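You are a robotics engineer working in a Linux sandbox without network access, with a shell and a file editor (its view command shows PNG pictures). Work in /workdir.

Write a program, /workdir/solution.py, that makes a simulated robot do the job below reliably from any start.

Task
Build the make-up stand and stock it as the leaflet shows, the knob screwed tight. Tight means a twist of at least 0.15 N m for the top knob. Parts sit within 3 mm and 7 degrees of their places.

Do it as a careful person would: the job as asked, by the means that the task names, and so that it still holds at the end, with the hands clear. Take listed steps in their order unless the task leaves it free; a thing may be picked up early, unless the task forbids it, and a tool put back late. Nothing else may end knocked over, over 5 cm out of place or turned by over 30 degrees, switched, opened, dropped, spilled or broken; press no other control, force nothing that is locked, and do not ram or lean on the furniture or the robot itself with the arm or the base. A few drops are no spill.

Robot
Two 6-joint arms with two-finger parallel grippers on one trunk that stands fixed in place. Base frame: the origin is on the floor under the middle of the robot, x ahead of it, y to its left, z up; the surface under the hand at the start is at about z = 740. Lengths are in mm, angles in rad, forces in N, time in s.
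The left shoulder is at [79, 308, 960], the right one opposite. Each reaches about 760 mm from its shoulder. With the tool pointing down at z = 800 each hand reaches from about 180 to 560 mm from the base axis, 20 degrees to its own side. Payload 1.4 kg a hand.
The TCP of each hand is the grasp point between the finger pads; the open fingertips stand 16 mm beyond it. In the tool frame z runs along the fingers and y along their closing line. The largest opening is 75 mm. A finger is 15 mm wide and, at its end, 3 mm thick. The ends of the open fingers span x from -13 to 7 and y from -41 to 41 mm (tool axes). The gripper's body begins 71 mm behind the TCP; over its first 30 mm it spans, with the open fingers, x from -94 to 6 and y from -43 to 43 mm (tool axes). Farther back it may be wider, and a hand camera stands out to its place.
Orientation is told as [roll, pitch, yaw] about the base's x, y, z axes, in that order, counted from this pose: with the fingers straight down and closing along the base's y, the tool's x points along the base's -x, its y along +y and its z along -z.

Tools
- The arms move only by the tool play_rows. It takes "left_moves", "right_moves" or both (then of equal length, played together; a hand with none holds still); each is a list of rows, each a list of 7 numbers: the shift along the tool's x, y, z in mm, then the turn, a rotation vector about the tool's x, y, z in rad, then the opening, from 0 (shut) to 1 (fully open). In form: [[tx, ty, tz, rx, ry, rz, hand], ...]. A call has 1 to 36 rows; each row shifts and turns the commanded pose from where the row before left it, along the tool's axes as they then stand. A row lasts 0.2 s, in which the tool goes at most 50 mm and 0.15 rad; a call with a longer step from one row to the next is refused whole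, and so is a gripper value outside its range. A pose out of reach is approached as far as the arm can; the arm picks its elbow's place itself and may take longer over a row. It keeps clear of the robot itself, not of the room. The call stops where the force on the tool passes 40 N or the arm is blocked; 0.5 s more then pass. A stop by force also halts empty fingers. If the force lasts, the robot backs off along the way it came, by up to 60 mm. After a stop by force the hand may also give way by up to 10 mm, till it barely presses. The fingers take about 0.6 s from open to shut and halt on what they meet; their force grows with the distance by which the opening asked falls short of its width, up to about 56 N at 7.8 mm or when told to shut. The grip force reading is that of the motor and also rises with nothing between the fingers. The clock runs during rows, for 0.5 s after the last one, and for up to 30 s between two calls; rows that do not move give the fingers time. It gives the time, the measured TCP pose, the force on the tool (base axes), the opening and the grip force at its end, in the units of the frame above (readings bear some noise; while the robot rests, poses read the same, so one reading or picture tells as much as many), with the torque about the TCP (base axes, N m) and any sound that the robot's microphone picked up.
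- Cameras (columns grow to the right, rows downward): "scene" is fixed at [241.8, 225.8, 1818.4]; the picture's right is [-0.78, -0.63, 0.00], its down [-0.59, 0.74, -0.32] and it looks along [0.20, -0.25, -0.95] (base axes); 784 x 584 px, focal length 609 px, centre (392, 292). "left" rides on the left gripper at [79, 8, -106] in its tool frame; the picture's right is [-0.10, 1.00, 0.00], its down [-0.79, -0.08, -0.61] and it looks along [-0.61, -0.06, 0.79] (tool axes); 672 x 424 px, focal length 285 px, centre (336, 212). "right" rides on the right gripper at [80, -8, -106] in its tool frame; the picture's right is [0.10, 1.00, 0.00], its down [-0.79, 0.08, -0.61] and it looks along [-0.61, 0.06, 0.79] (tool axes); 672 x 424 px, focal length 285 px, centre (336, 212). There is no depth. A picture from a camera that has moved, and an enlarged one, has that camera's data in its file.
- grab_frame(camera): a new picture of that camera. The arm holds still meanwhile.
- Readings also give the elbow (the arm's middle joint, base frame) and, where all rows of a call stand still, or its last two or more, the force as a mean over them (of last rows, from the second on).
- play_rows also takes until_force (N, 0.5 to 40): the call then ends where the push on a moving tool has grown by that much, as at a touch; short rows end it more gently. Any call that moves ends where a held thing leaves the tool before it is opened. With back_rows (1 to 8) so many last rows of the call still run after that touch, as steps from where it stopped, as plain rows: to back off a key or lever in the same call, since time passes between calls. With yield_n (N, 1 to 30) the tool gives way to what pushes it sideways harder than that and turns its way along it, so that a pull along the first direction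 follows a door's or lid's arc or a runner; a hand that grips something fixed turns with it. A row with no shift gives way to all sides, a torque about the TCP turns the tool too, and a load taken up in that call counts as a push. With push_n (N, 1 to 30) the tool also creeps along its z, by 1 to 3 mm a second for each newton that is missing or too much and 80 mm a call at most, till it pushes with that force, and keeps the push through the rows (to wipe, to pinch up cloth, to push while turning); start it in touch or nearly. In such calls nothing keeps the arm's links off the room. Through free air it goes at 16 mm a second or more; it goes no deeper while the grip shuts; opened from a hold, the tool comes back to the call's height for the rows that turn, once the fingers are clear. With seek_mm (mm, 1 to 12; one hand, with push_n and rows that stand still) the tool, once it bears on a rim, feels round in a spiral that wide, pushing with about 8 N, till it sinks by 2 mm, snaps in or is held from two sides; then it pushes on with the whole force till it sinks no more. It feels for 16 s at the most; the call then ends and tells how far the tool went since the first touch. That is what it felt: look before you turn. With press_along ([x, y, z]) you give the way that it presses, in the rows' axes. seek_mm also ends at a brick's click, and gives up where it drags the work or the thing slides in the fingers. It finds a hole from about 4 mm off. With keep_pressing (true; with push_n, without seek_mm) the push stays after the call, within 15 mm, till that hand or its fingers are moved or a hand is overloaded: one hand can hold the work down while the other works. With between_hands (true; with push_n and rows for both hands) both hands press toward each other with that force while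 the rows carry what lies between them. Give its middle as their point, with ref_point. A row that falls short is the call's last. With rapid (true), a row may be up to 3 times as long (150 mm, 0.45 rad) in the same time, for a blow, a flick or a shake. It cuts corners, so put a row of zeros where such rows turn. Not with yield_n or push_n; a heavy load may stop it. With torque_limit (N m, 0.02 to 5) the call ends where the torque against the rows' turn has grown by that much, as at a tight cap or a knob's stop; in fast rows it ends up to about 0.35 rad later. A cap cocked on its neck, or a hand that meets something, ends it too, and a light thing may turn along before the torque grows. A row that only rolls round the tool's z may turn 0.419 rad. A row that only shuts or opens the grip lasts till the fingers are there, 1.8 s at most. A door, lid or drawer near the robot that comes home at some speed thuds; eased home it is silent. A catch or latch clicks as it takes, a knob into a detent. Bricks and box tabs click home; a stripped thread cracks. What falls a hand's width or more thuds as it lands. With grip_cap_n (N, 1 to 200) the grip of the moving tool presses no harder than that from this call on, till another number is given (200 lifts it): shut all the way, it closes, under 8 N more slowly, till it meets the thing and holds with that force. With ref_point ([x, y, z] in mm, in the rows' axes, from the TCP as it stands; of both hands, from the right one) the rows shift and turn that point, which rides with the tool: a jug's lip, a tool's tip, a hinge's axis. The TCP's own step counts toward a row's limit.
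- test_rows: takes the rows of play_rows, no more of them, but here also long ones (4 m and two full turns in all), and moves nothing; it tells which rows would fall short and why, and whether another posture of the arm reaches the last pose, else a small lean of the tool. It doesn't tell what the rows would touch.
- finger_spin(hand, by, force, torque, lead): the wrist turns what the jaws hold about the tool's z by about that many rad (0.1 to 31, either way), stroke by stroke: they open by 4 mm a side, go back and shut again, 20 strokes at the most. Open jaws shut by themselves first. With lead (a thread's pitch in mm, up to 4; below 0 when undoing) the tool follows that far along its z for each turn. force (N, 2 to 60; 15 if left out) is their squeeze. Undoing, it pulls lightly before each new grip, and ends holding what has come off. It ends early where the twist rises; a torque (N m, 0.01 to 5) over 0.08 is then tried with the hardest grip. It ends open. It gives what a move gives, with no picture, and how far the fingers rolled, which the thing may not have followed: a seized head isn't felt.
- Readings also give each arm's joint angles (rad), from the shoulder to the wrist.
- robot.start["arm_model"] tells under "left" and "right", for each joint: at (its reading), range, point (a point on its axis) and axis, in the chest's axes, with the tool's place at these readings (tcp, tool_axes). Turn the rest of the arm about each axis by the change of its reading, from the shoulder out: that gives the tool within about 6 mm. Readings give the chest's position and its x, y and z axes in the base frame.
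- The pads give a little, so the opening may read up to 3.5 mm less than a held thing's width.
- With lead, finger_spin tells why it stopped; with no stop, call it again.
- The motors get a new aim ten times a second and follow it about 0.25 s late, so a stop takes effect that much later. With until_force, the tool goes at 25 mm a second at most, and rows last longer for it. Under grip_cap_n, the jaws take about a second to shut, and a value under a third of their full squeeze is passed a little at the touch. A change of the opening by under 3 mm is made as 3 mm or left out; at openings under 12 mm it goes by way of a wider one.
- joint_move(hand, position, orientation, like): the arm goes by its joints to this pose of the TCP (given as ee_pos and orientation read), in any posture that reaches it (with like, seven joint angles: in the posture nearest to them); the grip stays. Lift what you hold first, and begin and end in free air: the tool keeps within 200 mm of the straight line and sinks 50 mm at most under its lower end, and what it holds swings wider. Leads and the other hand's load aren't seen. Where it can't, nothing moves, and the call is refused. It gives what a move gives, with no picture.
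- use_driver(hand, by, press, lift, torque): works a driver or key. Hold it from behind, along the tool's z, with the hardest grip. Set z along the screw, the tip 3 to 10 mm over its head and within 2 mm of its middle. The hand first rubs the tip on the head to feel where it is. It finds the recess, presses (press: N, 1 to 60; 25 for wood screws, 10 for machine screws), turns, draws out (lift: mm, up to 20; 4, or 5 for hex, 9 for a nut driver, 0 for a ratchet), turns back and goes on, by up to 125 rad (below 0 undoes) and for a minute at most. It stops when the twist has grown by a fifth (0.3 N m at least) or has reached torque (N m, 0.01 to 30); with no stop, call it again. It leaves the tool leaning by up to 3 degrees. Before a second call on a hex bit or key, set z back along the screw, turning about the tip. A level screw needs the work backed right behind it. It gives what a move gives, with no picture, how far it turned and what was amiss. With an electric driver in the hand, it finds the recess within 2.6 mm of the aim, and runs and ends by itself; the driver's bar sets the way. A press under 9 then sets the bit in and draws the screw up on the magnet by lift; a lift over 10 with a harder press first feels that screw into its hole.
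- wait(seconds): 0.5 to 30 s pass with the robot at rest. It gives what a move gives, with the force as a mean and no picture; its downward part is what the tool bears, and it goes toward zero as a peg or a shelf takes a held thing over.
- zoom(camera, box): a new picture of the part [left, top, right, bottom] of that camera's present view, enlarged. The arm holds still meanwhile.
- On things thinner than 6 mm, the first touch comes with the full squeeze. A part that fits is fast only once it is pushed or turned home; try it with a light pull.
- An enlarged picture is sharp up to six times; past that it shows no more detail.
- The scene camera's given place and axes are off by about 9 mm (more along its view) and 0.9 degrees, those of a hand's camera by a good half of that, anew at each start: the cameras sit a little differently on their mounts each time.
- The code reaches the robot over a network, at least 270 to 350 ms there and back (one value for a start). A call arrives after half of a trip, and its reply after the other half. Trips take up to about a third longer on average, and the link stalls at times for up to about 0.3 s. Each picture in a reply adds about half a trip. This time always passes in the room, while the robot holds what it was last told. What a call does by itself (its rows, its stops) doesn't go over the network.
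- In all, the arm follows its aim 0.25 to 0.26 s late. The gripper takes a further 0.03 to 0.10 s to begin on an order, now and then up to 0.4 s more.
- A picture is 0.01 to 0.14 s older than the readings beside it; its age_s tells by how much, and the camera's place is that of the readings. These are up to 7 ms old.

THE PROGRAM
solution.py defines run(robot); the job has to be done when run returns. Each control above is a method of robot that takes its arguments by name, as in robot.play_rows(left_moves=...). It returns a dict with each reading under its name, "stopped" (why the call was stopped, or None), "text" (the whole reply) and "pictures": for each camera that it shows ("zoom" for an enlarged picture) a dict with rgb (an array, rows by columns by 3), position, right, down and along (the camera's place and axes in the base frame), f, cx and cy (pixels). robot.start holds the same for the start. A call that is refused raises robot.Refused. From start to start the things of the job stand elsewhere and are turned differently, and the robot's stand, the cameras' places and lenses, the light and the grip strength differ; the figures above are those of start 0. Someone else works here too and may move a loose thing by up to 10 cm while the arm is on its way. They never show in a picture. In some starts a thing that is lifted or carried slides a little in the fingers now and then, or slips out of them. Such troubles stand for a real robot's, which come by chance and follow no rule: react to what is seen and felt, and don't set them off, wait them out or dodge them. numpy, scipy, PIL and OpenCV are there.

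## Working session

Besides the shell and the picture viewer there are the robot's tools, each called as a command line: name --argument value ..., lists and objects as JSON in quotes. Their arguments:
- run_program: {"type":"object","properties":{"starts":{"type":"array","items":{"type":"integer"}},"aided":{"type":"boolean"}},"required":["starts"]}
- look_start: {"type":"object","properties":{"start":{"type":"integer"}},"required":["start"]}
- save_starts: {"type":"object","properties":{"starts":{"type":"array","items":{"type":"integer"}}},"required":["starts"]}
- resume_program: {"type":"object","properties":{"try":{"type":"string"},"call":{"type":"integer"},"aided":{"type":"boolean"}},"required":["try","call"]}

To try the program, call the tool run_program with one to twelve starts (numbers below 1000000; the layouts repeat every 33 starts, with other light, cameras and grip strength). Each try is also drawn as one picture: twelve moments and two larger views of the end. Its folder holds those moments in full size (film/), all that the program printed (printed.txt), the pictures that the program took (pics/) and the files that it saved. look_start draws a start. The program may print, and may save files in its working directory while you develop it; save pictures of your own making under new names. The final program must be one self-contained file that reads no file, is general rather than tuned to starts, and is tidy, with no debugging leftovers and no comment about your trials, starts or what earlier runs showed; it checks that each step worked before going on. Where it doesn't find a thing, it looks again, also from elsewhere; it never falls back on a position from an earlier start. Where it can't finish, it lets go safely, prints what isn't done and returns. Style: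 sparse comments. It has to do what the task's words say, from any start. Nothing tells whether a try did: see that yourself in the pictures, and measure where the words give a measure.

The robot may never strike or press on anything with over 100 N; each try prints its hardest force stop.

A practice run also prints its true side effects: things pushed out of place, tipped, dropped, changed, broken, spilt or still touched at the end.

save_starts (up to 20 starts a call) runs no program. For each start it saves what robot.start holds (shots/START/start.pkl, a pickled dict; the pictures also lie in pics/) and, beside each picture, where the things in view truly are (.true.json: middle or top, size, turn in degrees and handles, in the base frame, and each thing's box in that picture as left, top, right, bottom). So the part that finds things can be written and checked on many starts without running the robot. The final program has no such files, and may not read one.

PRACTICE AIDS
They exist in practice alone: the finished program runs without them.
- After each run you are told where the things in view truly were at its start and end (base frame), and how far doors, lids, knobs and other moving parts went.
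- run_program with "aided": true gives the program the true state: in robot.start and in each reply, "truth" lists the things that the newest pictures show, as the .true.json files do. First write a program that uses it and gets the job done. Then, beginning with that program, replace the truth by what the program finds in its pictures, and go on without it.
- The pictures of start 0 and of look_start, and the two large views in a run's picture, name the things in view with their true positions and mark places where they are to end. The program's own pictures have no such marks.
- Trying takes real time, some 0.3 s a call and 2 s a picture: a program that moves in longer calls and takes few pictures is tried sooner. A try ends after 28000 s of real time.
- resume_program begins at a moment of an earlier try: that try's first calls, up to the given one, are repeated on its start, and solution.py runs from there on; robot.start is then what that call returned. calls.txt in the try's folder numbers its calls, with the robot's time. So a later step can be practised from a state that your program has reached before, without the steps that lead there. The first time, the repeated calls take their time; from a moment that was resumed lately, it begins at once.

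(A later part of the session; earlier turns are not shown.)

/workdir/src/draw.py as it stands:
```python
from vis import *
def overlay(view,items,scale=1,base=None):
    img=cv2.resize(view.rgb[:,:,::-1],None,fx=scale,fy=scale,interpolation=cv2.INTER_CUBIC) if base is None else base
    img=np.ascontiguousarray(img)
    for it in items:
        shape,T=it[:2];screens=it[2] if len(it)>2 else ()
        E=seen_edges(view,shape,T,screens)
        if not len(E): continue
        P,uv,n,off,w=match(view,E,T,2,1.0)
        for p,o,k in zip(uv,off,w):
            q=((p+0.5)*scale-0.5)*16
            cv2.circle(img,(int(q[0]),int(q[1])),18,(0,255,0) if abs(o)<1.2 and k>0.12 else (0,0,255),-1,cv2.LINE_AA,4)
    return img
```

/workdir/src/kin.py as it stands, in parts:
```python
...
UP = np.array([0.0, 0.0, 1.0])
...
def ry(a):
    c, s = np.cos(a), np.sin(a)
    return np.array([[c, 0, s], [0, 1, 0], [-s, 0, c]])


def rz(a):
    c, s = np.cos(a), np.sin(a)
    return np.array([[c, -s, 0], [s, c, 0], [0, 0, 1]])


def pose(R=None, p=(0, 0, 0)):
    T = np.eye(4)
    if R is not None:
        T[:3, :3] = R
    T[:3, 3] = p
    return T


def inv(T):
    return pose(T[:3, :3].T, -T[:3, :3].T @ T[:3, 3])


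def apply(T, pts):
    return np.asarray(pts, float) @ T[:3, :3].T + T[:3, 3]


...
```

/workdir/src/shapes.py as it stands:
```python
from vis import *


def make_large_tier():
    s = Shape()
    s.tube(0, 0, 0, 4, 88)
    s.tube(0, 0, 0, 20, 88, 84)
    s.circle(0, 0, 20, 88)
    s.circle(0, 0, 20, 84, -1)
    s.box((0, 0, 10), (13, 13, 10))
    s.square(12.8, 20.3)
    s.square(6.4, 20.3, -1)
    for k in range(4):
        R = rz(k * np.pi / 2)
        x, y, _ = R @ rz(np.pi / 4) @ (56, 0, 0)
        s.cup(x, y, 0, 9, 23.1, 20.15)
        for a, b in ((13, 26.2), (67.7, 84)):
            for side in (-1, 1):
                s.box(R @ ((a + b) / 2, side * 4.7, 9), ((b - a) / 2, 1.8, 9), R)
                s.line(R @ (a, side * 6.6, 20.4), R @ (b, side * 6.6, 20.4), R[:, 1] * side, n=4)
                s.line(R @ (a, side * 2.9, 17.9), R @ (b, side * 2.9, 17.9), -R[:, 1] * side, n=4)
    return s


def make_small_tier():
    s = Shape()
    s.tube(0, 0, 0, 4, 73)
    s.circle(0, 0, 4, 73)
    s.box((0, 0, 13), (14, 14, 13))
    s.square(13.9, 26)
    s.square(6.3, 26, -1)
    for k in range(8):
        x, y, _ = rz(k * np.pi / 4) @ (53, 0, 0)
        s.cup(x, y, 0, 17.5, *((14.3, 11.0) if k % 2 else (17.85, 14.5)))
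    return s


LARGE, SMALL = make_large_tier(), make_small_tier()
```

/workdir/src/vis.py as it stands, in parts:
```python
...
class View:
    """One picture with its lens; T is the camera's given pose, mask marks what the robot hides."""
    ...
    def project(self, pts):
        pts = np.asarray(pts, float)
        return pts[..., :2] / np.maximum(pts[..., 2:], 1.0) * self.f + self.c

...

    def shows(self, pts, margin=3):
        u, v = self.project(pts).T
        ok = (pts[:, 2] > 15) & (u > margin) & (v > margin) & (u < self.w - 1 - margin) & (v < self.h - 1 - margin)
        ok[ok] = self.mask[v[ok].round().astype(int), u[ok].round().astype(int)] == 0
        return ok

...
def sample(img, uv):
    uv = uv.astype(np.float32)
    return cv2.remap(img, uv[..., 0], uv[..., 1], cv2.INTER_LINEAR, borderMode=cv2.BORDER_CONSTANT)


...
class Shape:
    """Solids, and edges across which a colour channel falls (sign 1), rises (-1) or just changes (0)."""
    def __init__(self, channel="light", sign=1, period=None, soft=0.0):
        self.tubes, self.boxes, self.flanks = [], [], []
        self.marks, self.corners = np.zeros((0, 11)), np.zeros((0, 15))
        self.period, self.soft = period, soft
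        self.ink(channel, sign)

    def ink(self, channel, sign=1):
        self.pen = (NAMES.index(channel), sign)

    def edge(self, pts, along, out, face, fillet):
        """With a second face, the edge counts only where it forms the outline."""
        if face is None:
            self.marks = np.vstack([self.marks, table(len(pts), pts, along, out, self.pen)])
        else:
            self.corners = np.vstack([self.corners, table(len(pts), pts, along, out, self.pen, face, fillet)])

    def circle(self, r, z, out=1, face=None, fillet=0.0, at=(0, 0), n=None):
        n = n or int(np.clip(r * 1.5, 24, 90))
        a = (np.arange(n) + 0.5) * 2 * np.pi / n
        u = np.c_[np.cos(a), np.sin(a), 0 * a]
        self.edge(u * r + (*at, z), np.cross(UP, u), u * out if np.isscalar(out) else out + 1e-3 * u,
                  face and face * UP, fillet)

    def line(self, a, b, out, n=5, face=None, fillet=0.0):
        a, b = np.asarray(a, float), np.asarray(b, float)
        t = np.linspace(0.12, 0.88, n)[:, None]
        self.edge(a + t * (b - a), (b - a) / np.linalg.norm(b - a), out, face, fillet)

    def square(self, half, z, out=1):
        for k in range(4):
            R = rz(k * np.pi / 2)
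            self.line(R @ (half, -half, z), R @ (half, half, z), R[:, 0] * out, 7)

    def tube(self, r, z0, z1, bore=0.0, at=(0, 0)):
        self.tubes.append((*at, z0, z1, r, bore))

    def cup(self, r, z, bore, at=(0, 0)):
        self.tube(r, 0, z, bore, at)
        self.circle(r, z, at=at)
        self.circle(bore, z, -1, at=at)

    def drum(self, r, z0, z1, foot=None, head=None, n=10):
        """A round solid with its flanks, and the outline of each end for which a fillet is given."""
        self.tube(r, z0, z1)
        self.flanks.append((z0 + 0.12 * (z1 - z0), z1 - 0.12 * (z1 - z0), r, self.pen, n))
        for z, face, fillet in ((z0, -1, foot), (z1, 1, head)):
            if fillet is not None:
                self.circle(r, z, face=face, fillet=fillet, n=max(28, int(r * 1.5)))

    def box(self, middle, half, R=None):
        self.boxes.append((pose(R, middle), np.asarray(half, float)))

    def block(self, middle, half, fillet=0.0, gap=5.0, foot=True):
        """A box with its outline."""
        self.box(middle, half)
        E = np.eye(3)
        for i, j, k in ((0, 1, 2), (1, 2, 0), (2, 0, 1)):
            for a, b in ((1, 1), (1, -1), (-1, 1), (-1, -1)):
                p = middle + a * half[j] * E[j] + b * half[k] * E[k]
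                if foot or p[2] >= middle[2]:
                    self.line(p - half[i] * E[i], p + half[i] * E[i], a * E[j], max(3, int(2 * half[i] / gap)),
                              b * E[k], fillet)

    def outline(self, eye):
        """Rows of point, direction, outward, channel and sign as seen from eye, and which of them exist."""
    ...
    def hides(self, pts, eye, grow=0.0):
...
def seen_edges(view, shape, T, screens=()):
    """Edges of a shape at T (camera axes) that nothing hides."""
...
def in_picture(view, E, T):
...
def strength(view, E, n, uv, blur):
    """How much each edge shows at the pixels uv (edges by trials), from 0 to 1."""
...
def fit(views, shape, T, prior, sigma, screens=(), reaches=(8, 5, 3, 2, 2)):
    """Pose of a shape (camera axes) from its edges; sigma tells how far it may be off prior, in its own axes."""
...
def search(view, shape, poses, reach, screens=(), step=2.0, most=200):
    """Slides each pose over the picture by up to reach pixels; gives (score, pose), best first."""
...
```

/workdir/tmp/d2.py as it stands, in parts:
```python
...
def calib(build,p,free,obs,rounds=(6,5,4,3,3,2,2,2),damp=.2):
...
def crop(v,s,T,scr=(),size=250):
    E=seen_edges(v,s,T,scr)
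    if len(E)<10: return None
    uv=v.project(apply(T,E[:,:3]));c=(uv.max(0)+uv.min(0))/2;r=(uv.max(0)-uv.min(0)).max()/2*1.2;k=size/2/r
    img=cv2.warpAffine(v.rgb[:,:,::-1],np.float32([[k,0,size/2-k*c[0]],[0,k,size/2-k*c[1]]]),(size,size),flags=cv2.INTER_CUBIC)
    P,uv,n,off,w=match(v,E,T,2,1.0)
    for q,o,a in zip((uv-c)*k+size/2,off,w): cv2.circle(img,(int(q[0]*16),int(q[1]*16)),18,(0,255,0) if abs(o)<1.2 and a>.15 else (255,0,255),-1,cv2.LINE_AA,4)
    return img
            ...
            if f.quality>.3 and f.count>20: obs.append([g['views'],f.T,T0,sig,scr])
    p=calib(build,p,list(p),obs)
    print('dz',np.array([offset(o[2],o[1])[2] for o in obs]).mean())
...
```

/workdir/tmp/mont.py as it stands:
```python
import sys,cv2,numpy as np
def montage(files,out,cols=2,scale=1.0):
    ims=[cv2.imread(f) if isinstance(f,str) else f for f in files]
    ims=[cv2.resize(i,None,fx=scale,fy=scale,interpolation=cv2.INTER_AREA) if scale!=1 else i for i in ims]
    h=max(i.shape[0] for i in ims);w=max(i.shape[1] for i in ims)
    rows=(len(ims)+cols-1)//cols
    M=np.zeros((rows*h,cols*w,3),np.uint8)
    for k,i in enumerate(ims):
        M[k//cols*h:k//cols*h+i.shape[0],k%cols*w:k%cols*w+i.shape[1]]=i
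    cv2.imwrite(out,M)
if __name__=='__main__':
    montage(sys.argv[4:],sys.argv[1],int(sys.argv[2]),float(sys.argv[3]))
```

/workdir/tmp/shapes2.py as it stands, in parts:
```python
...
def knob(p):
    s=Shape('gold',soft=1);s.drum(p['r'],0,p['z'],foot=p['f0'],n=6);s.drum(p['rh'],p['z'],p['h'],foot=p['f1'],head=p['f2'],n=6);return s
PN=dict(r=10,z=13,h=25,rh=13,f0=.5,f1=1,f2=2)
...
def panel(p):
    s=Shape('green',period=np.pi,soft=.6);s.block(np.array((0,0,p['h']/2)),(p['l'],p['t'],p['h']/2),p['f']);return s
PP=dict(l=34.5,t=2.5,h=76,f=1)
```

View /workdir/tmp/a.png

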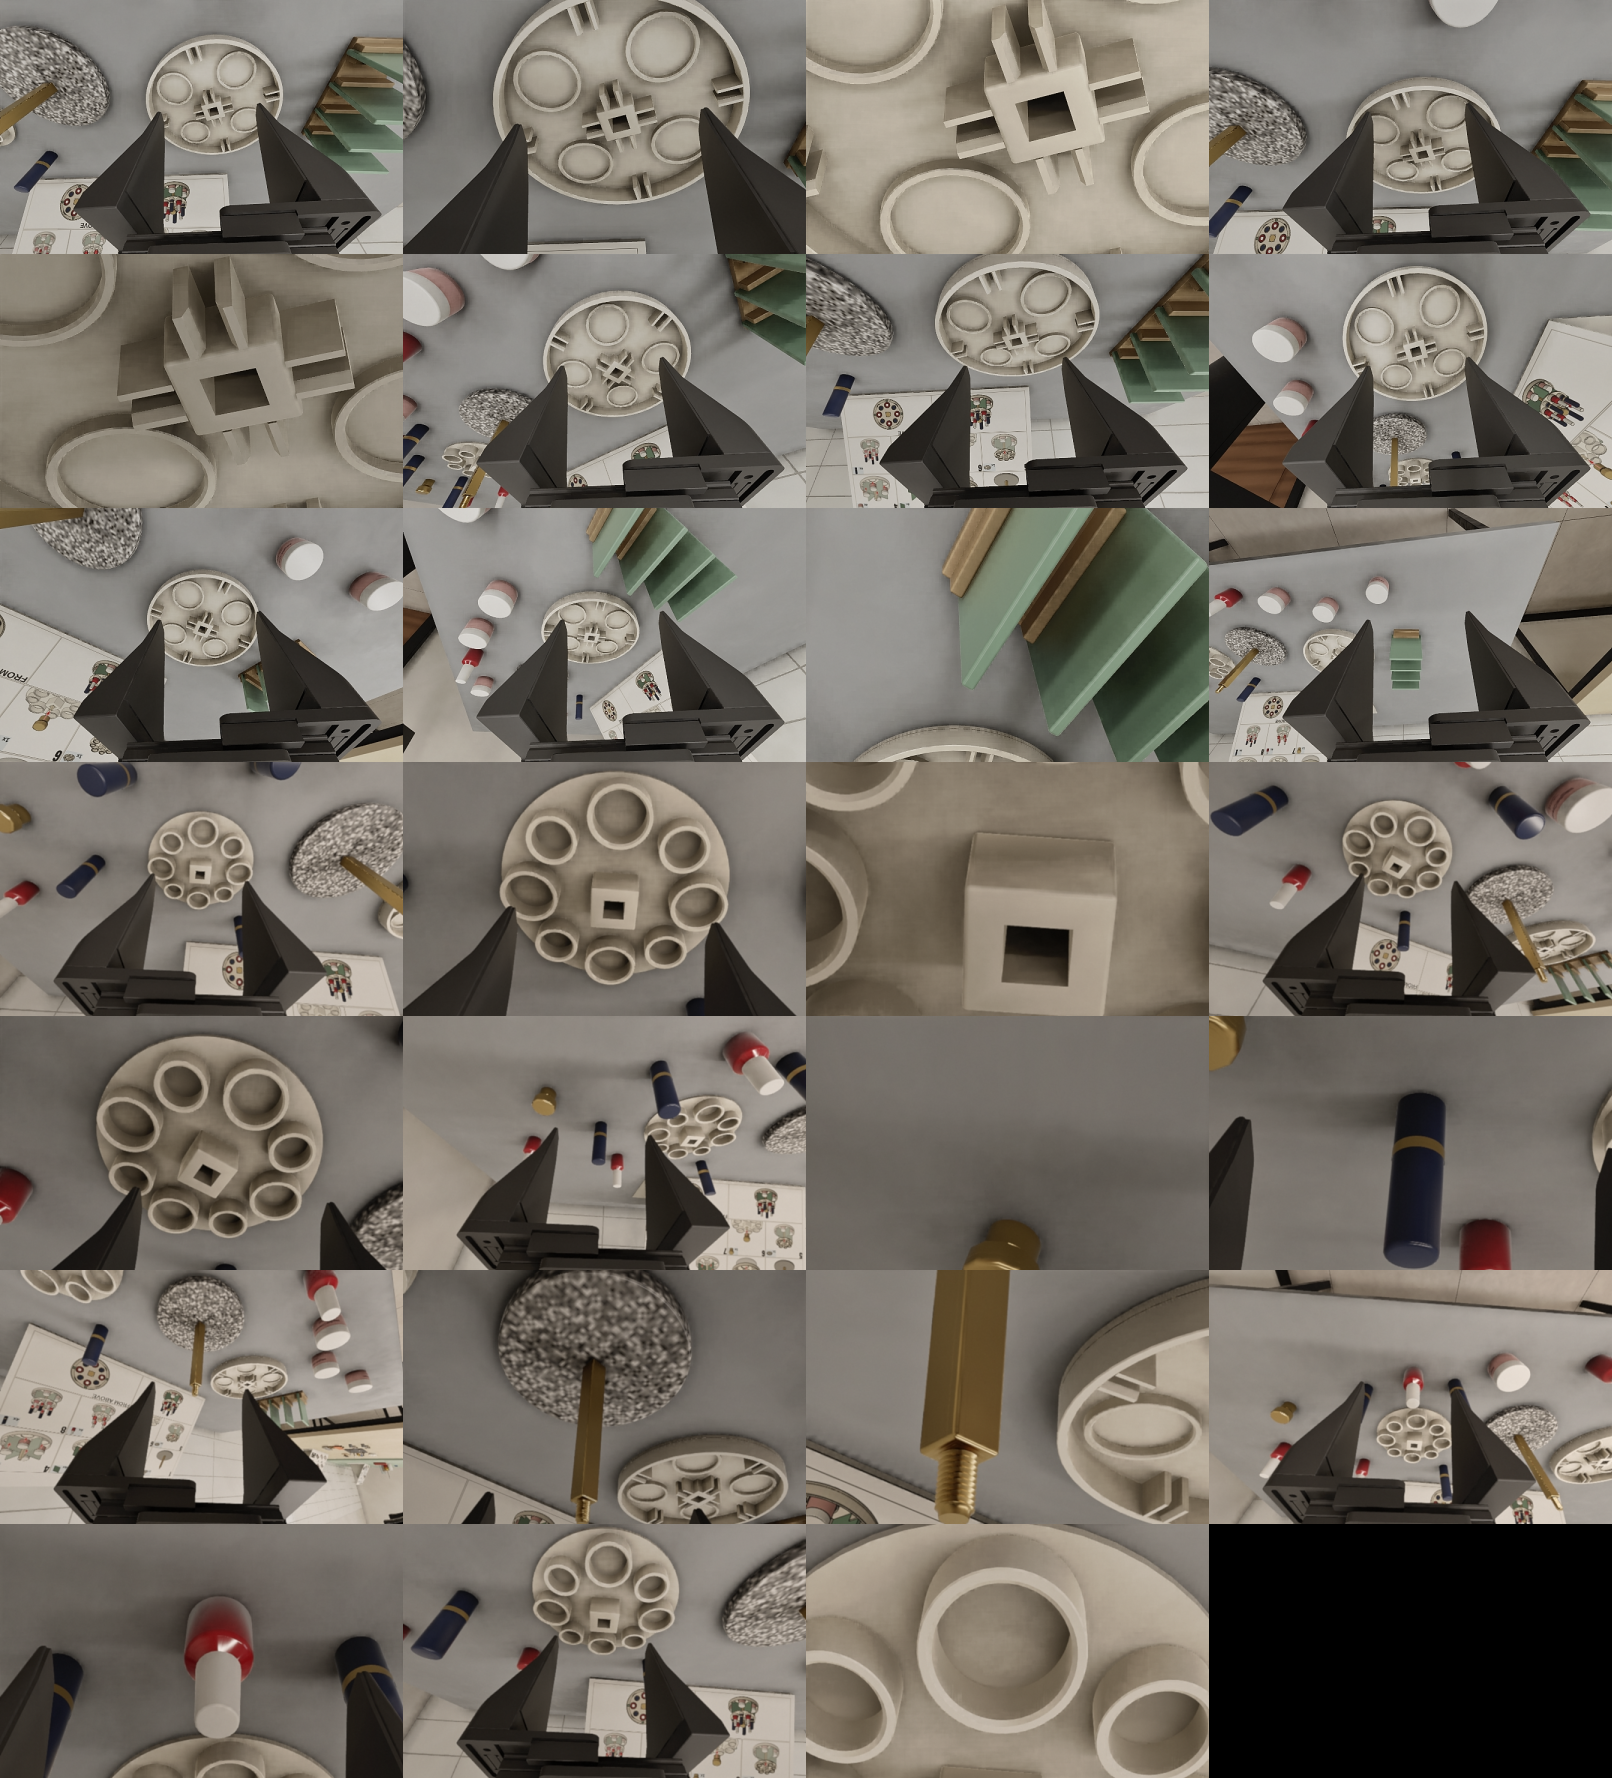

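```bash
cd /workdir/tmp; rm -f a.png; sed -i 's/max(3, int(2 \* half\[i\] \/ gap))/max(3, int(2 * half[i] \/ gap + 0.3))/' ../src/vis.py; sed -i "s/p=calib(build,p,list(p),obs)/p=calib(build,p,[k for k in p if k[0]!='f' and (k!='h' or nm in('knob','base'))],obs)/" d2.py; sed -i 's/^PN=.*/PN=dict(r=10.6,z=14,h=25,rh=14,f0=.5,f1=1,f2=2.5)/' shapes2.py; python d2.py jar varnish lipstick knob base panel
```

```text
jar 14 r=19.32(0.05) rl=19.60(0.04) z=24.33(0.11) good 0.79
dz 0.025111490764101876
varnish 4 r=13.07(0.07) z=33.73(0.34) rc=8.21(0.06) zc=35.35(0.24) good 0.69
dz -0.05526674040365265
lipstick 14 r=10.05(0.02) b0=23.12(0.08) b1=28.87(0.08) good 0.85
dz -0.10175823883597904
knob 3 r=10.58(0.09) z=17.37(0.25) h=24.48(0.33) rh=14.33(0.07) good 0.56
dz 0.003123990469769448
base 12 R=64.94(0.13) t=13.28(0.26) top=117.91(0.18) w=5.72(0.02) rs=3.90(0.03) h=131.94(0.16) good 0.74
dz 0.004358203182322977
panel 19 l=34.59(0.06) t=2.39(0.04) good 0.83
dz 0.0039853681196261375
```

View /workdir/tmp/a.png

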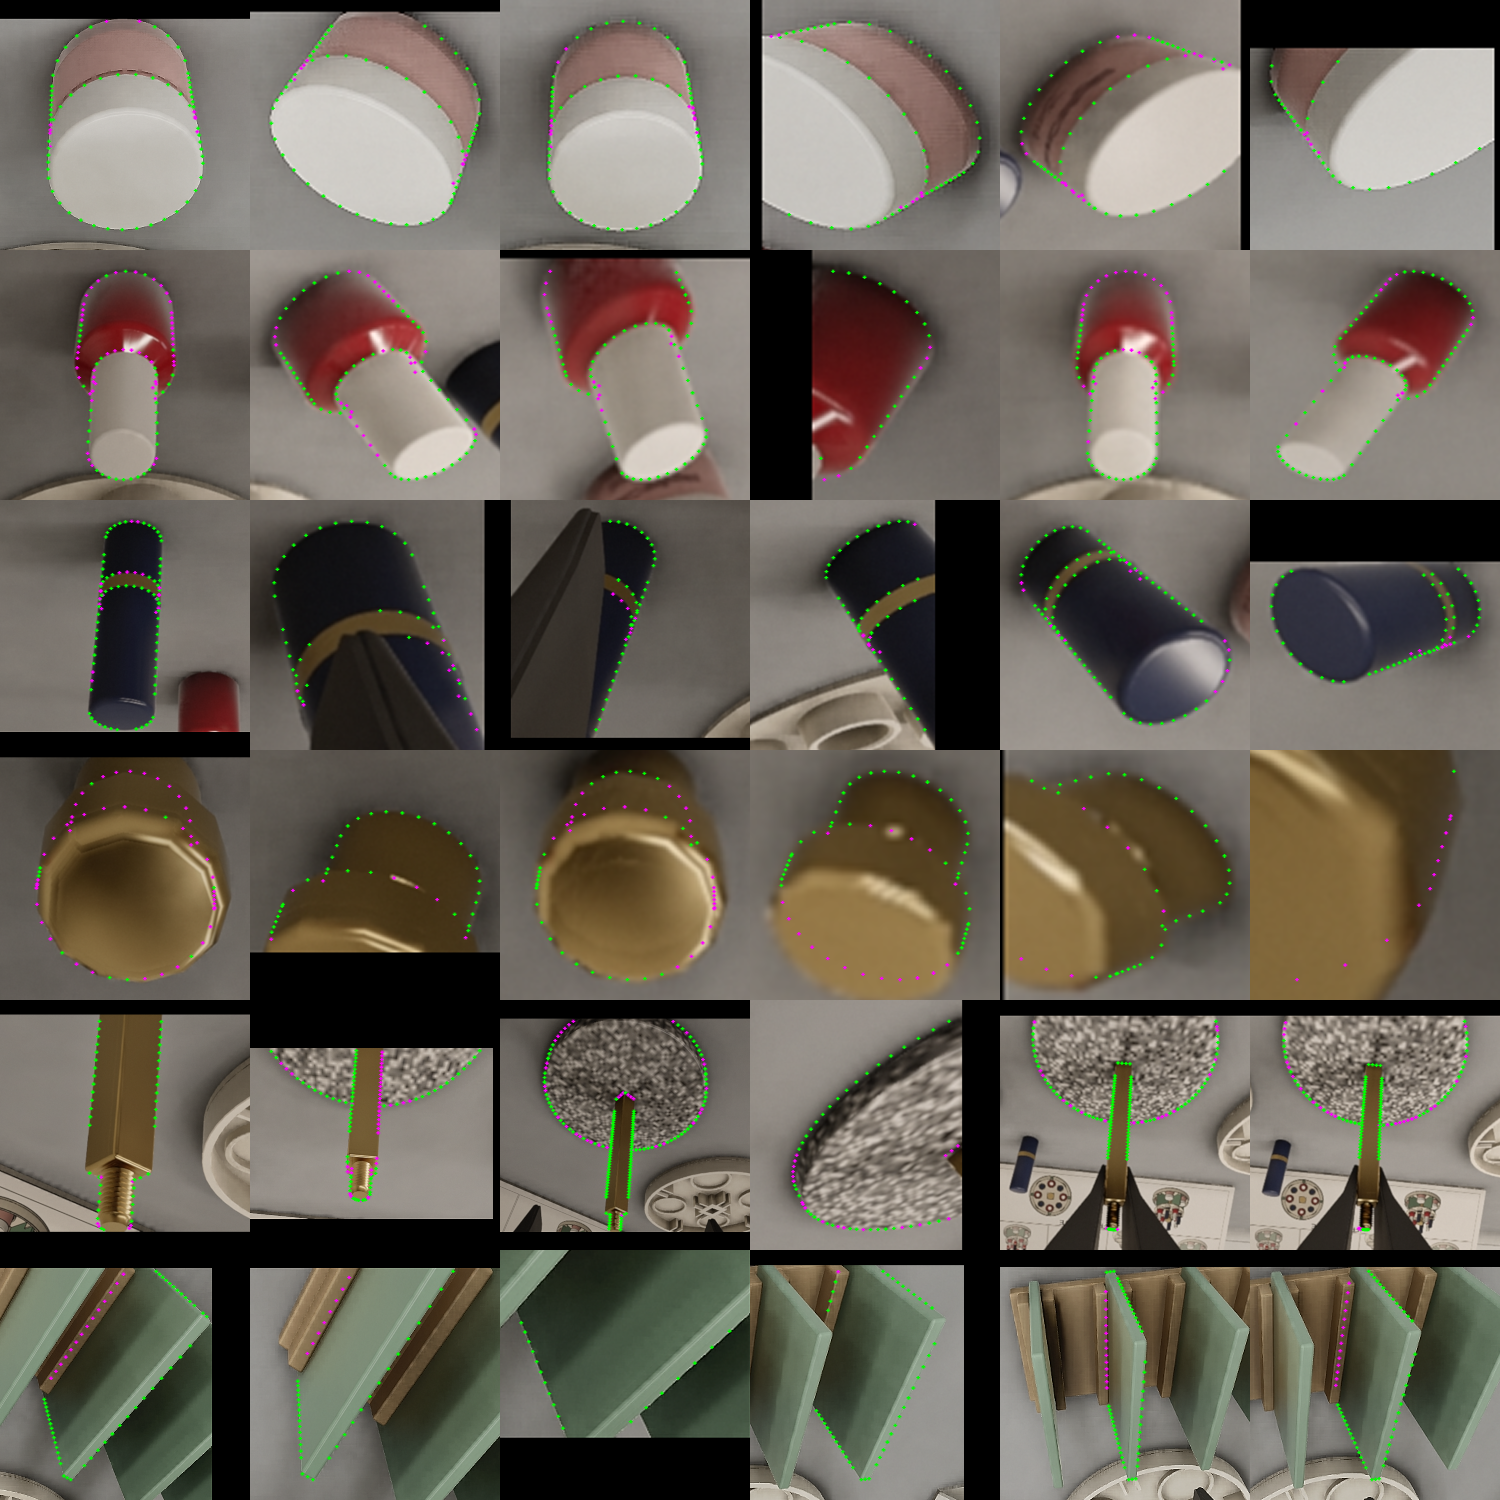

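```bash
cd /workdir/tmp
cat > d3.py <<'E'
from d2 import *
from scipy.optimize import least_squares
d=pickle.load(open('../shots/0/start.pkl','rb'));v=View(d['pictures']['scene'])
px=np.array([(197,323),(350,178),(76,215),(276,42)])
def f(x):
    T=pose(rz(x[2]),(x[0],x[1],740));P=[(0,x[3],0),(0,-x[3],0),(x[4],x[3],x[5]),(x[4],-x[3],x[5])]
    return (v.project(apply(inv(v.T)@T,P))-px).ravel()
r=least_squares(f,[660,0,0,150,100,150]);print(r.x,r.fun)
def rack(p):
    s=Shape('gold',period=np.pi,soft=.5);s.block(np.array((0,0,p['t']/2)),(p['l'],p['w'],p['t']/2),.5)
    s.ink('light',0)
    for k in range(4):
        for sd in(-1,1):
            y=(k-1.5)*38;s.box((0,y+sd*(p['g']+p['go'])/2,p['h']/2),(p['lr'],(p['go']-p['g'])/2,p['h']/2))
            for yy,o in((p['g'],-1),(p['go'],1)): s.line((-p['lr'],y+sd*yy,p['h']),(p['lr'],y+sd*yy,p['h']),(0,o*sd,0),6)
            for e in(-1,1): s.line((e*p['lr'],y+sd*p['g'],p['h']),(e*p['lr'],y+sd*p['go'],p['h']),(e,0,0),2)
    return s
p=dict(t=8,l=31,w=70,h=22,g=3.3,go=9,lr=31)
G=pickle.load(open('groups.pkl','rb'));W=pose(rz(np.radians(-97.5)),(546.5,374.5,740));obs=[];pn=panel(PP)
for g in G:
    T0=inv(g['cam'])@W
    if np.linalg.norm(T0[:3,3])<300 and len(seen_edges(g['views'][0],rack(p),T0))>40:
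        obs.append([g['views'],T0,T0,[2,2,.4,.002,.002,.01],[(pn,T0@pose(None,(0,(k-1.5)*38,8)),0) for k in range(4)]])
p=calib(rack,p,list(p),obs,rounds=(10,8,8,6,6,5,4,3,3,2,2))
ims=[crop(v,rack(p),o[1],o[4],400) for o in obs for v in o[0]];ims=[i for i in ims if i is not None]
pn2=dict(PN,h=30,z=15)
obs=[]
for g in G:
    T0=inv(g['cam'])@pose(None,(472,-378,740))
    if np.linalg.norm(T0[:3,3])>330: continue
    c=search(g['views'][0],knob(pn2),[T0],40)
    if c:
        f=fit(g['views'][:1],knob(pn2),c[0][1],T0,[14,14,.4,.002,.002,.001])
        if f.quality>.3: obs.append([g['views'],f.T,T0,[14,14,.4,.002,.002,.001],()])
p=calib(knob,pn2,['r','z','h','rh'],obs,rounds=(10,8,8,6,6,5,4,3,3,2,2))
ims=ims[-4:]+[i for i in [crop(v,knob(p),o[1],o[4],400) for o in obs for v in o[0]] if i is not None][-4:]
montage(ims,'a.png',4)
E
rm -f a.png; python d3.py
```

```text
[696.48  12.29  -0.05 204.42 135.5  275.89] [-0.03  1.65 -0.88 -0.83  0.27 -1.1   0.43  0.44]
rack 5 t=8.69(0.56) l=29.66(0.15) w=69.85(0.14) h=21.88(0.22) g=3.41(0.13) go=8.79(0.12) lr=29.92(0.13) good 0.9
knob 3 r=10.64(0.06) z=17.14(0.16) h=30.20(0.12) rh=14.21(0.05) good 0.83
```

View /workdir/tmp/a.png

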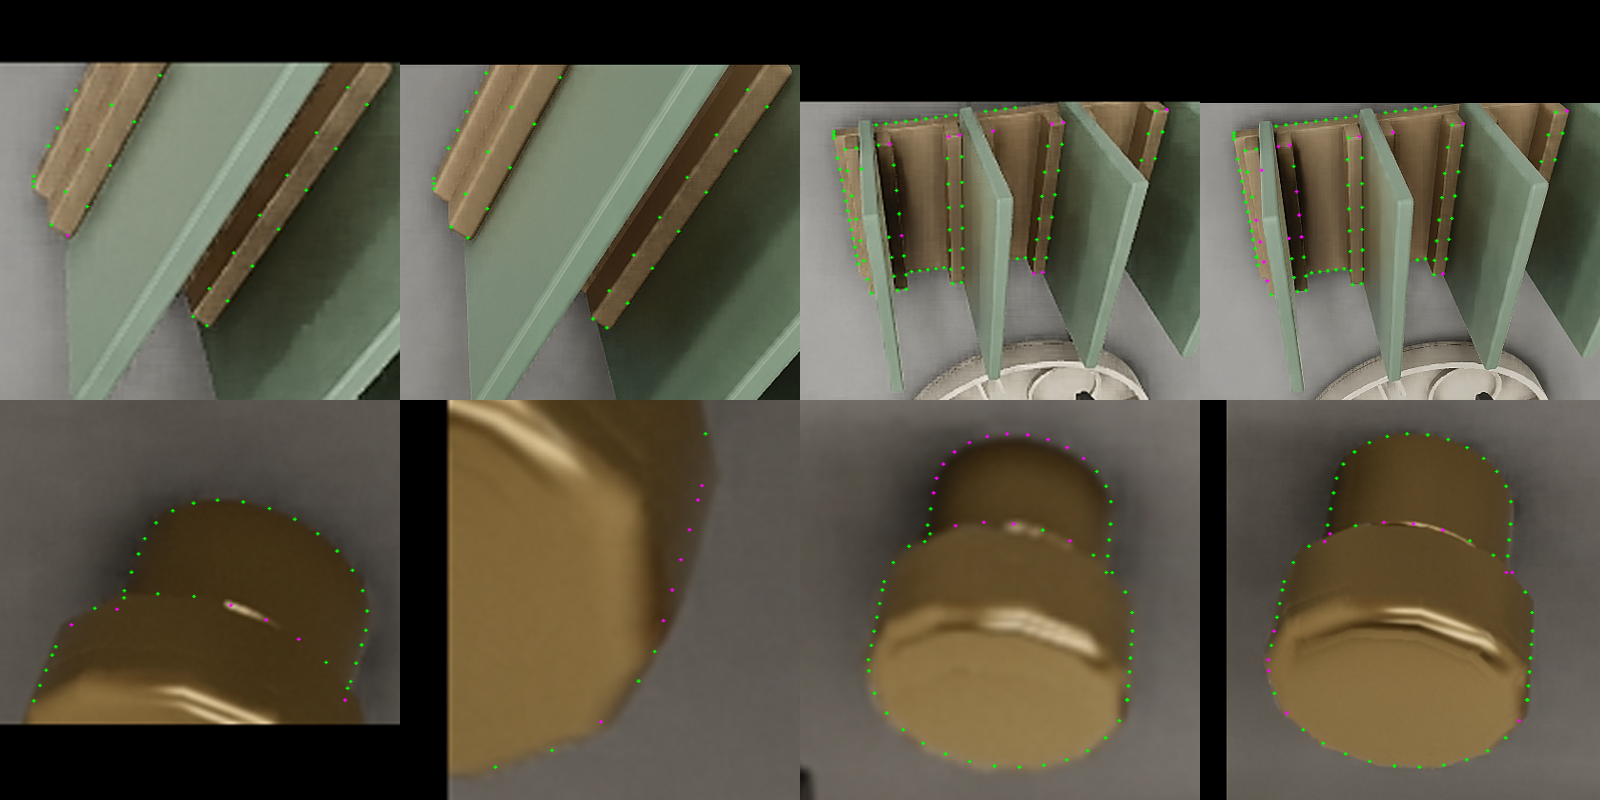

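```bash
cd /workdir; cat > src/shapes.py <<'E'
from vis import *

TABLE = 740.0
QUARTER = np.pi / 2


def large_tier(detail=True):
    s = Shape(period=QUARTER if detail else None)
    s.tube(88, 0, 4)
    s.cup(88, 20, 84)
    if not detail:
        return s
    s.rough = large_tier(False)
    s.box((0, 0, 10), (13, 13, 10))
    s.square(12.8, 20.3)
    s.square(6.4, 20.3, -1)
    for k in range(4):
        R = rz(k * QUARTER)
        s.cup(23.1, 9, 20.15, (R @ rz(np.pi / 4) @ (56, 0, 0))[:2])
        for a, b in ((13, 26.2), (67.7, 84)):
            for side in (-1, 1):
                s.box(R @ ((a + b) / 2, side * 4.7, 9), ((b - a) / 2, 1.8, 9), R)
                s.line(R @ (a, side * 6.6, 20.4), R @ (b, side * 6.6, 20.4), R[:, 1] * side, 4)
                s.line(R @ (a, side * 2.9, 17.9), R @ (b, side * 2.9, 17.9), -R[:, 1] * side, 4)
    return s


def small_tier(detail=True):
    s = Shape(period=QUARTER if detail else None)
    s.tube(73, 0, 4)
    s.circle(73, 4)
    if not detail:
        return s
    s.rough = small_tier(False)
    s.box((0, 0, 13), (14, 14, 13))
    s.square(13.9, 26)
    s.square(6.3, 26, -1)
    for k in range(8):
        r, bore = (14.3, 11.0) if k % 2 else (17.85, 14.5)
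        s.cup(r, 17.5, bore, (rz(k * np.pi / 4) @ (53, 0, 0))[:2])
    return s


def base(detail=True):
    s = Shape("light", 0, QUARTER if detail else None, soft=0.6)
    s.drum(65, 0, 12, foot=1, head=1, n=3)
    s.ink("gold")
    s.drum(3.9, 118, 132, head=1, n=6)
    if detail:
        s.rough = base(False)
        s.block(np.array((0, 0, 65)), (5.8, 5.8, 53), 0.5, 3)
    else:
        s.drum(7, 12, 118, n=40)
    return s


def jar():
    s = Shape("red", soft=1)
    s.drum(19.3, 0, 24.3, foot=2)
    s.circle(19.6, 24.3, UP)
    s.ink("light")
    s.drum(19.55, 24.3, 38, head=2, n=5)
    return s


def varnish():
    s = Shape("red", soft=1)
    s.drum(13.3, 0, 34, foot=2, head=3)
    s.circle(8.3, 35.4, UP)
    s.ink("light", 0)
    s.drum(8.2, 34, 68, head=1, n=7)
    return s


def lipstick():
    s = Shape("light", -1, soft=1)
    s.drum(10.05, 0, 72, foot=1, head=1.5, n=18)
    s.ink("gold")
    s.circle(10.2, 23.1, -UP)
    s.circle(10.2, 28.9, UP)
    return s


def knob():
    s = Shape("gold", soft=1)
    s.drum(10.7, 0, 17, foot=0.5, n=6)
    s.drum(14.2, 17, 30, head=2.5, n=6)
    return s


def panel():
    s = Shape("green", period=np.pi, soft=0.6)
    s.block(38 * UP, (34.55, 2.4, 38), 1)
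    return s


RACK_SLOTS = [pose(None, (0, 38 * (k - 1.5), 8)) for k in range(4)]


def rack(full=False):
    s = Shape("gold", period=np.pi, soft=0.6)
    s.block(4 * UP, (29.8, 70, 4), 0.5)
    for slot in RACK_SLOTS:
        s.ink("light", 0)
        for side in (-1, 1):
            s.box(slot[:3, 3] + (0, side * 6.1, 3), (30, 2.7, 11))
            for y, out in ((3.4, -1), (8.8, 1)):
                s.line(*apply(slot, [(-30, side * y, 14), (30, side * y, 14)]), (0, side * out, 0), 6)
        if full:
            s.ink("green")
            s.block(slot[:3, 3] + 38 * UP, (34.55, 2.4, 38), 1, foot=False)
    return s


def leaflet():
    s = Shape("light", 1, 2 * np.pi)
    R = ry(0.455)
    s.box(R @ (10, 0, 152), (10, 208, 156), R)
    s.line((0, -270, 0), (0, 270, 0), -R[:, 2], 40)
    s.ink("light", 0)
    for side in (-1, 1):
        s.line(R @ (0, side * 204, -30), R @ (0, side * 204, 330), (0, side, 0), 25)
    return s


SHAPES = {"large tier": large_tier(), "small tier": small_tier(), "base": base(), "jar": jar(), "varnish": varnish(),
          "lipstick": lipstick(), "knob": knob(), "panel": panel(), "rack": rack(), "leaflet": leaflet()}
FULL_RACK = rack(True)

# One finger, along the tool's z: thickness, and x of the back edge. The front edge stays near x = 7.
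FINGER_Z = np.array([-66, -50, -40, -30, -22, -15, -8, 0, 7, 13, 16.0])
FINGER_THICK = np.array([26, 20.56, 16.54, 12.47, 9.21, 6.36, 5.08, 3.75, 2.55, 1.6, 1.5])
FINGER_BACK = np.array([-94, -64, -51, -42.4, -36, -30.4, -24.8, -18.45, -12.3, -7, -4.0])


def finger_outline(gap):
    s = Shape("light", -1)
    for side in (-1, 1):
        front = np.c_[7.2 - 0.012 * FINGER_Z, side * (gap / 2 + FINGER_THICK), FINGER_Z][1:-1]
        back = np.c_[FINGER_BACK, side * (gap / 2 + np.maximum(-FINGER_Z, 0) / 26), FINGER_Z][3:-1]
        for pts, out in ((front, (0, side, 0)), (back, (-1, 0, 0))):
            for a, b in zip(pts, pts[1:]):
                s.line(a, b, out, 4)
        s.line((4.6, side * (gap / 2 + 0.3), 16), (4.6, side * (gap / 2 + 1.3), 16), UP, 6)
    return s


def finger_hulls(gap):
    """Convex pieces of the gripper as its own camera sees it."""
    hulls = [np.array([(x, y, z) for x in (8, -90) for y in (-45, 45) for z in (-58, -100)], float)]
    for side in (-1, 1):
        for part in (slice(0, 6), slice(5, 11)):
            z, t, back = FINGER_Z[part], FINGER_THICK[part], FINGER_BACK[part]
            front = np.where(z > 14, 4.6, 7.5)
            hulls.append(np.vstack([np.c_[x, side * (gap / 2 + y), z] for x, y in ((front, 0 * t), (front, t), (back, 0 * t))]))
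    return hulls
E
python - <<'E'
import re
s=open('/workdir/src/vis.py').read()
s=s.replace("self.period, self.soft = period, soft","self.period, self.soft, self.rough = period, soft, None")
s+='''

def scan(view, shape, camera, low, high, z, yaws=(0.0,), screens=(), step=2.0, most=90):
    """Tries a shape all over a level rectangle; gives (score, pose in the world), best first."""
    V, results = inv(camera), []
    blocks = [(np.asarray(low, float), np.asarray(high, float))]
    while blocks:
        low, high = blocks.pop()
        middle = np.r_[(low + high) / 2, z]
        far = np.linalg.norm(middle - camera[:3, 3])
        k = (high - low).argmax()
        if high[k] - low[k] > max(0.16 * far, 30):
            blocks += [(low, np.where(np.arange(2) == k, middle[:2], high)), (np.where(np.arange(2) == k, middle[:2], low), high)]
            continue
        pitch = step * far / view.f
        xs, ys = (np.arange(a + pitch / 2, b + pitch / 2, pitch) for a, b in zip(low, high))
        grid = np.stack(np.meshgrid(xs, ys, [z], indexing="ij"), -1).reshape(-1, 3)
        shifts = ((grid - middle) @ V[:3, :3].T).astype(np.float32)
        for yaw in yaws:
            T = V @ pose(rz(yaw), middle)
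            E, real = shape.outline(inv(T)[:3, 3])
            E = E[real & (apply(T, E[:, :3])[:, 2] > 20)]
            E = E[~shape.hides(E[:, :3], inv(T)[:3, 3], -shape.soft)]
            if len(E) < 8 or not view.shows(apply(T, E[:, :3]), -60, False).any():
                continue
            E = E[np.linspace(0, len(E) - 1, min(len(E), most)).astype(int)]
            P, _, n = in_picture(view, E, T)
            uv = view.project(P[:, None] + shifts)
            clear = sample(1 - view.mask, uv)
            score = (strength(view, E, n, uv, max(1.0, 0.6 * step)) * clear).sum(0) / (0.7 * clear.sum(0) + 0.3 * len(E))
            score = score.reshape(len(xs), len(ys)).astype(np.float32)
            peaks = np.flatnonzero(score >= cv2.dilate(score, np.ones((7, 7), np.uint8)))
            for i in peaks[np.argsort(-score.flat[peaks])][:4]:
                results.append((float(score.flat[i]), pose(rz(yaw), grid[i])))
    return sorted(results, key=lambda r: -r[0])
'''
s=s.replace(", yaws=(0.0,), screens=(), step=2.0, most=90",", yaws=(0.0,), step=2.0, most=90")
s=s.replace('''    def shows(self, pts, margin=3):''','''    def shows(self, pts, margin=3, masked=True):''').replace('''        ok[ok] = self.mask[v[ok].round().astype(int), u[ok].round().astype(int)] == 0
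''','''        if masked:
            ok[ok] = self.mask[v[ok].round().astype(int), u[ok].round().astype(int)] == 0
''')
open('/workdir/src/vis.py','w').write(s)
E
cat > tmp/e1.py <<'E'
import sys;sys.path.insert(0,'/workdir/src');sys.path.insert(0,'/workdir/tmp')
from shapes import *
import pickle,json,time
from draw import overlay
from mont import montage
np.set_printoptions(precision=2,suppress=True,linewidth=170)
NM={'jar':'night cream jar','varnish':'nail varnish bottle','lipstick':'navy lipstick'}
for s in (0,3,5,15,18):
    d=pickle.load(open(f'../shots/{s}/start.pkl','rb'));v=View(d['pictures']['scene'])
    tr=json.load(open(f'../shots/{s}/pics/000_scene.true.json'))['things']
    print('start',s)
    for k in ('large tier','small tier','base','jar','varnish','lipstick','knob'):
        t=time.time();sh=SHAPES[k].rough or SHAPES[k]
        c=scan(v,sh,v.T,(230,-680),(860,680),740);keep=[]
        for sc,W in c:
            if all(np.linalg.norm(W[:2,3]-U[:2,3])>18 for _,U in keep): keep.append((sc,W))
            if len(keep)==(7 if k in NM else 3): break
        o=[]
        for sc,W in keep:
            T=inv(v.T)@W;f=fit([v],sh,T,T,[5,5,5,.01,.01,.001],reaches=(3,2,2))
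            tt=[x for x in tr if x['name']==NM.get(k,k) and np.linalg.norm(np.array(x['centre'][:2])-W[:2,3])<35]
            o.append(f"{sc:.2f}/{f.quality:.2f}{'*' if tt else ''}")
        print(' ',k,'%.1fs'%(time.time()-t),' '.join(o))
E
cd tmp; python e1.py
```

```text
start 0
  large tier 0.5s 0.55/0.99* 0.19/0.29 0.18/0.27
  small tier 0.4s 0.59/0.93* 0.33/0.48 0.32/0.34
  base 0.4s 0.42/0.83 0.24/0.36 0.23/0.44
  jar 0.4s 0.35/0.57* 0.30/0.44* 0.29/0.41* 0.29/0.41* 0.28/0.38 0.27/0.34 0.25/0.34
  varnish 0.4s 0.63/0.77 0.61/0.82* 0.61/0.80* 0.59/0.77* 0.33/0.44 0.28/0.31 0.28/0.31
  lipstick 0.4s 0.59/0.78 0.58/0.76* 0.57/0.73* 0.54/0.73* 0.45/0.59 0.34/0.44 0.33/0.44
  knob 0.2s 0.72/0.82 0.45/0.85 0.43/0.82
start 3
  large tier 0.4s 0.47/0.99* 0.21/0.23 0.18/0.23
  small tier 0.4s 0.45/0.78* 0.37/0.59 0.27/0.39
  base 0.5s 0.47/0.76 0.41/0.67 0.28/0.53
  jar 0.4s 0.43/0.76* 0.38/0.63* 0.37/0.63* 0.28/0.29 0.26/0.37 0.25/0.32 0.23/0.38
  varnish 0.4s 0.63/0.91 0.62/0.86* 0.49/0.76* 0.32/0.51 0.32/0.61 0.31/0.39 0.30/0.40
  lipstick 0.4s 0.61/0.81* 0.61/0.79* 0.59/0.82 0.57/0.80* 0.34/0.53* 0.32/0.47 0.31/0.47*
  knob 0.2s 0.63/1.00 0.51/0.96 0.50/0.90
start 5
  large tier 0.6s 0.40/0.58* 0.16/0.19 0.16/0.19
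  small tier 0.6s 0.47/0.73* 0.36/0.54 0.33/0.44
  base 0.6s 0.49/0.82 0.24/0.43 0.23/0.35
  jar 0.4s 0.43/0.75* 0.39/0.66* 0.38/0.67* 0.38/0.68* 0.27/0.43 0.25/0.60 0.24/0.37
  varnish 0.4s 0.63/0.81 0.63/0.83* 0.62/0.84* 0.58/0.80* 0.36/0.72 0.31/0.33 0.29/0.38
  lipstick 0.5s 0.63/0.84 0.62/0.79 0.61/0.74 0.57/0.75 0.36/0.51 0.34/0.47* 0.34/0.46*
  knob 0.4s 0.64/1.00 0.47/0.87 0.46/0.83
start 15
  large tier 0.5s 0.57/1.00* 0.19/0.22 0.19/0.16
  small tier 0.5s 0.53/0.82* 0.34/0.46 0.29/0.27
  base 0.5s 0.49/0.91 0.28/0.46 0.28/0.52
  jar 0.4s 0.38/0.63* 0.27/0.32 0.26/0.32 0.25/0.49* 0.23/0.27 0.23/0.28 0.22/0.21
  varnish 0.5s 0.66/0.85 0.64/0.85* 0.62/0.81* 0.49/0.57* 0.28/0.28 0.27/0.29 0.27/0.26*
  lipstick 0.5s 0.65/0.82* 0.64/0.82* 0.63/0.82* 0.58/0.82 0.40/0.63 0.39/0.54 0.35/0.48
  knob 0.2s 0.65/1.00 0.47/0.83 0.46/0.85
start 18
  large tier 0.5s 0.51/0.93* 0.24/0.26 0.24/0.31
  small tier 0.5s 0.53/0.80* 0.48/0.59 0.29/0.21
  base 0.5s 0.50/0.84 0.27/0.41 0.26/0.32
  jar 0.4s 0.44/0.75* 0.43/0.75* 0.43/0.76* 0.43/0.75* 0.30/0.44 0.27/0.30 0.26/0.27
  varnish 0.4s 0.63/0.79* 0.58/0.80 0.57/0.83* 0.56/0.82* 0.36/0.60 0.35/0.63 0.32/0.62
  lipstick 0.4s 0.56/0.73* 0.52/0.76* 0.52/0.73* 0.52/0.62 0.47/0.80 0.42/0.54 0.38/0.37
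  knob 0.2s 0.64/0.93 0.45/0.69 0.45/0.93
```

```bash
cd /workdir/tmp; cat > e2.py <<'E'
import sys;sys.path.insert(0,'/workdir/src');sys.path.insert(0,'/workdir/tmp')
from shapes import *
import pickle,json,time
np.set_printoptions(precision=2,suppress=True,linewidth=170)
st={}
def col(v,W,pts):
    uv=v.project(apply(inv(v.T)@W,pts));c=np.median(sample(v.img,uv[:,None])[:,0],0);m=c.mean()
    return [m/np.median(v.img.mean(2)),(c[0]-c[1])/(m+8),(c[1]-c[2])/(m+8)]
for s in range(20):
    d=pickle.load(open(f'../shots/{s}/start.pkl','rb'));v=View(d['pictures']['scene'])
    for k,thr,n in(('jar',.37,4),('varnish',.5,4),('lipstick',.52,4),('knob',.6,1),('large tier',.4,1)):
        keep=[]
        for sc,W in scan(v,SHAPES[k].rough or SHAPES[k],v.T,(230,-680),(860,680),740):
            if sc<thr or len(keep)==n: break
            if all(np.linalg.norm(W[:2,3]-U[:2,3])>18 for U in keep): keep.append(W)
        for W in keep:
            a=np.arctan2(*(v.T[:2,3]-W[:2,3])[::-1]);side=lambda r,z0,z1:[(r*np.cos(a+b),r*np.sin(a+b),z) for b in(-.6,0,.6) for z in np.linspace(z0,z1,4)]
            top=lambda r,z:[(r*np.cos(b),r*np.sin(b),z) for b in range(6)]
            for nm,pts in {'jar':[('lid',top(12,38)),('pink',side(19,5,20)),('table',top(45,0))],'varnish':[('red',side(12,15,33)),('cap',top(4,68))],'lipstick':[('navy',side(10,35,68))],'knob':[('gold',side(13,18,28)+top(8,30))],'large tier':[('ivory',top(45,4))]}[k]:
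                st.setdefault(nm,[]).append(col(v,W,pts))
for k,a in st.items(): print(k,len(a),*[np.percentile(np.array(a)[:,i],[0,10,50,90,100]) for i in range(3)])
E
python e2.py
```

```text
red 65 [0.3  0.32 0.43 0.52 0.64] [0.34 0.79 1.01 1.25 1.43] [-0.09 -0.05 -0.02  0.01  0.04]
cap 65 [1.25 1.35 1.46 1.54 1.62] [-0.02 -0.02 -0.01  0.    0.  ] [-0.03 -0.02 -0.01  0.    0.02]
navy 64 [0.16 0.21 0.27 0.34 0.37] [-0.1  -0.07 -0.03  0.01  0.04] [-0.48 -0.44 -0.35 -0.17 -0.07]
gold 16 [0.44 0.49 0.62 0.75 0.79] [0.14 0.15 0.18 0.23 0.25] [0.28 0.3  0.36 0.39 0.44]
ivory 10 [1.05 1.22 1.36 1.41 1.46] [0.   0.   0.01 0.01 0.02] [0.01 0.02 0.03 0.04 0.04]
lid 46 [1.31 1.41 1.49 1.61 1.64] [-0.02 -0.02 -0.01 -0.    0.  ] [-0.03 -0.03 -0.01 -0.    0.01]
pink 46 [0.41 0.53 0.74 0.95 1.11] [0.14 0.16 0.22 0.31 0.35] [-0.01  0.    0.02  0.06  0.09]
table 46 [0.8  0.94 1.02 1.13 1.16] [-0.01 -0.01 -0.    0.    0.02] [-0.03 -0.02 -0.01 -0.    0.01]
```

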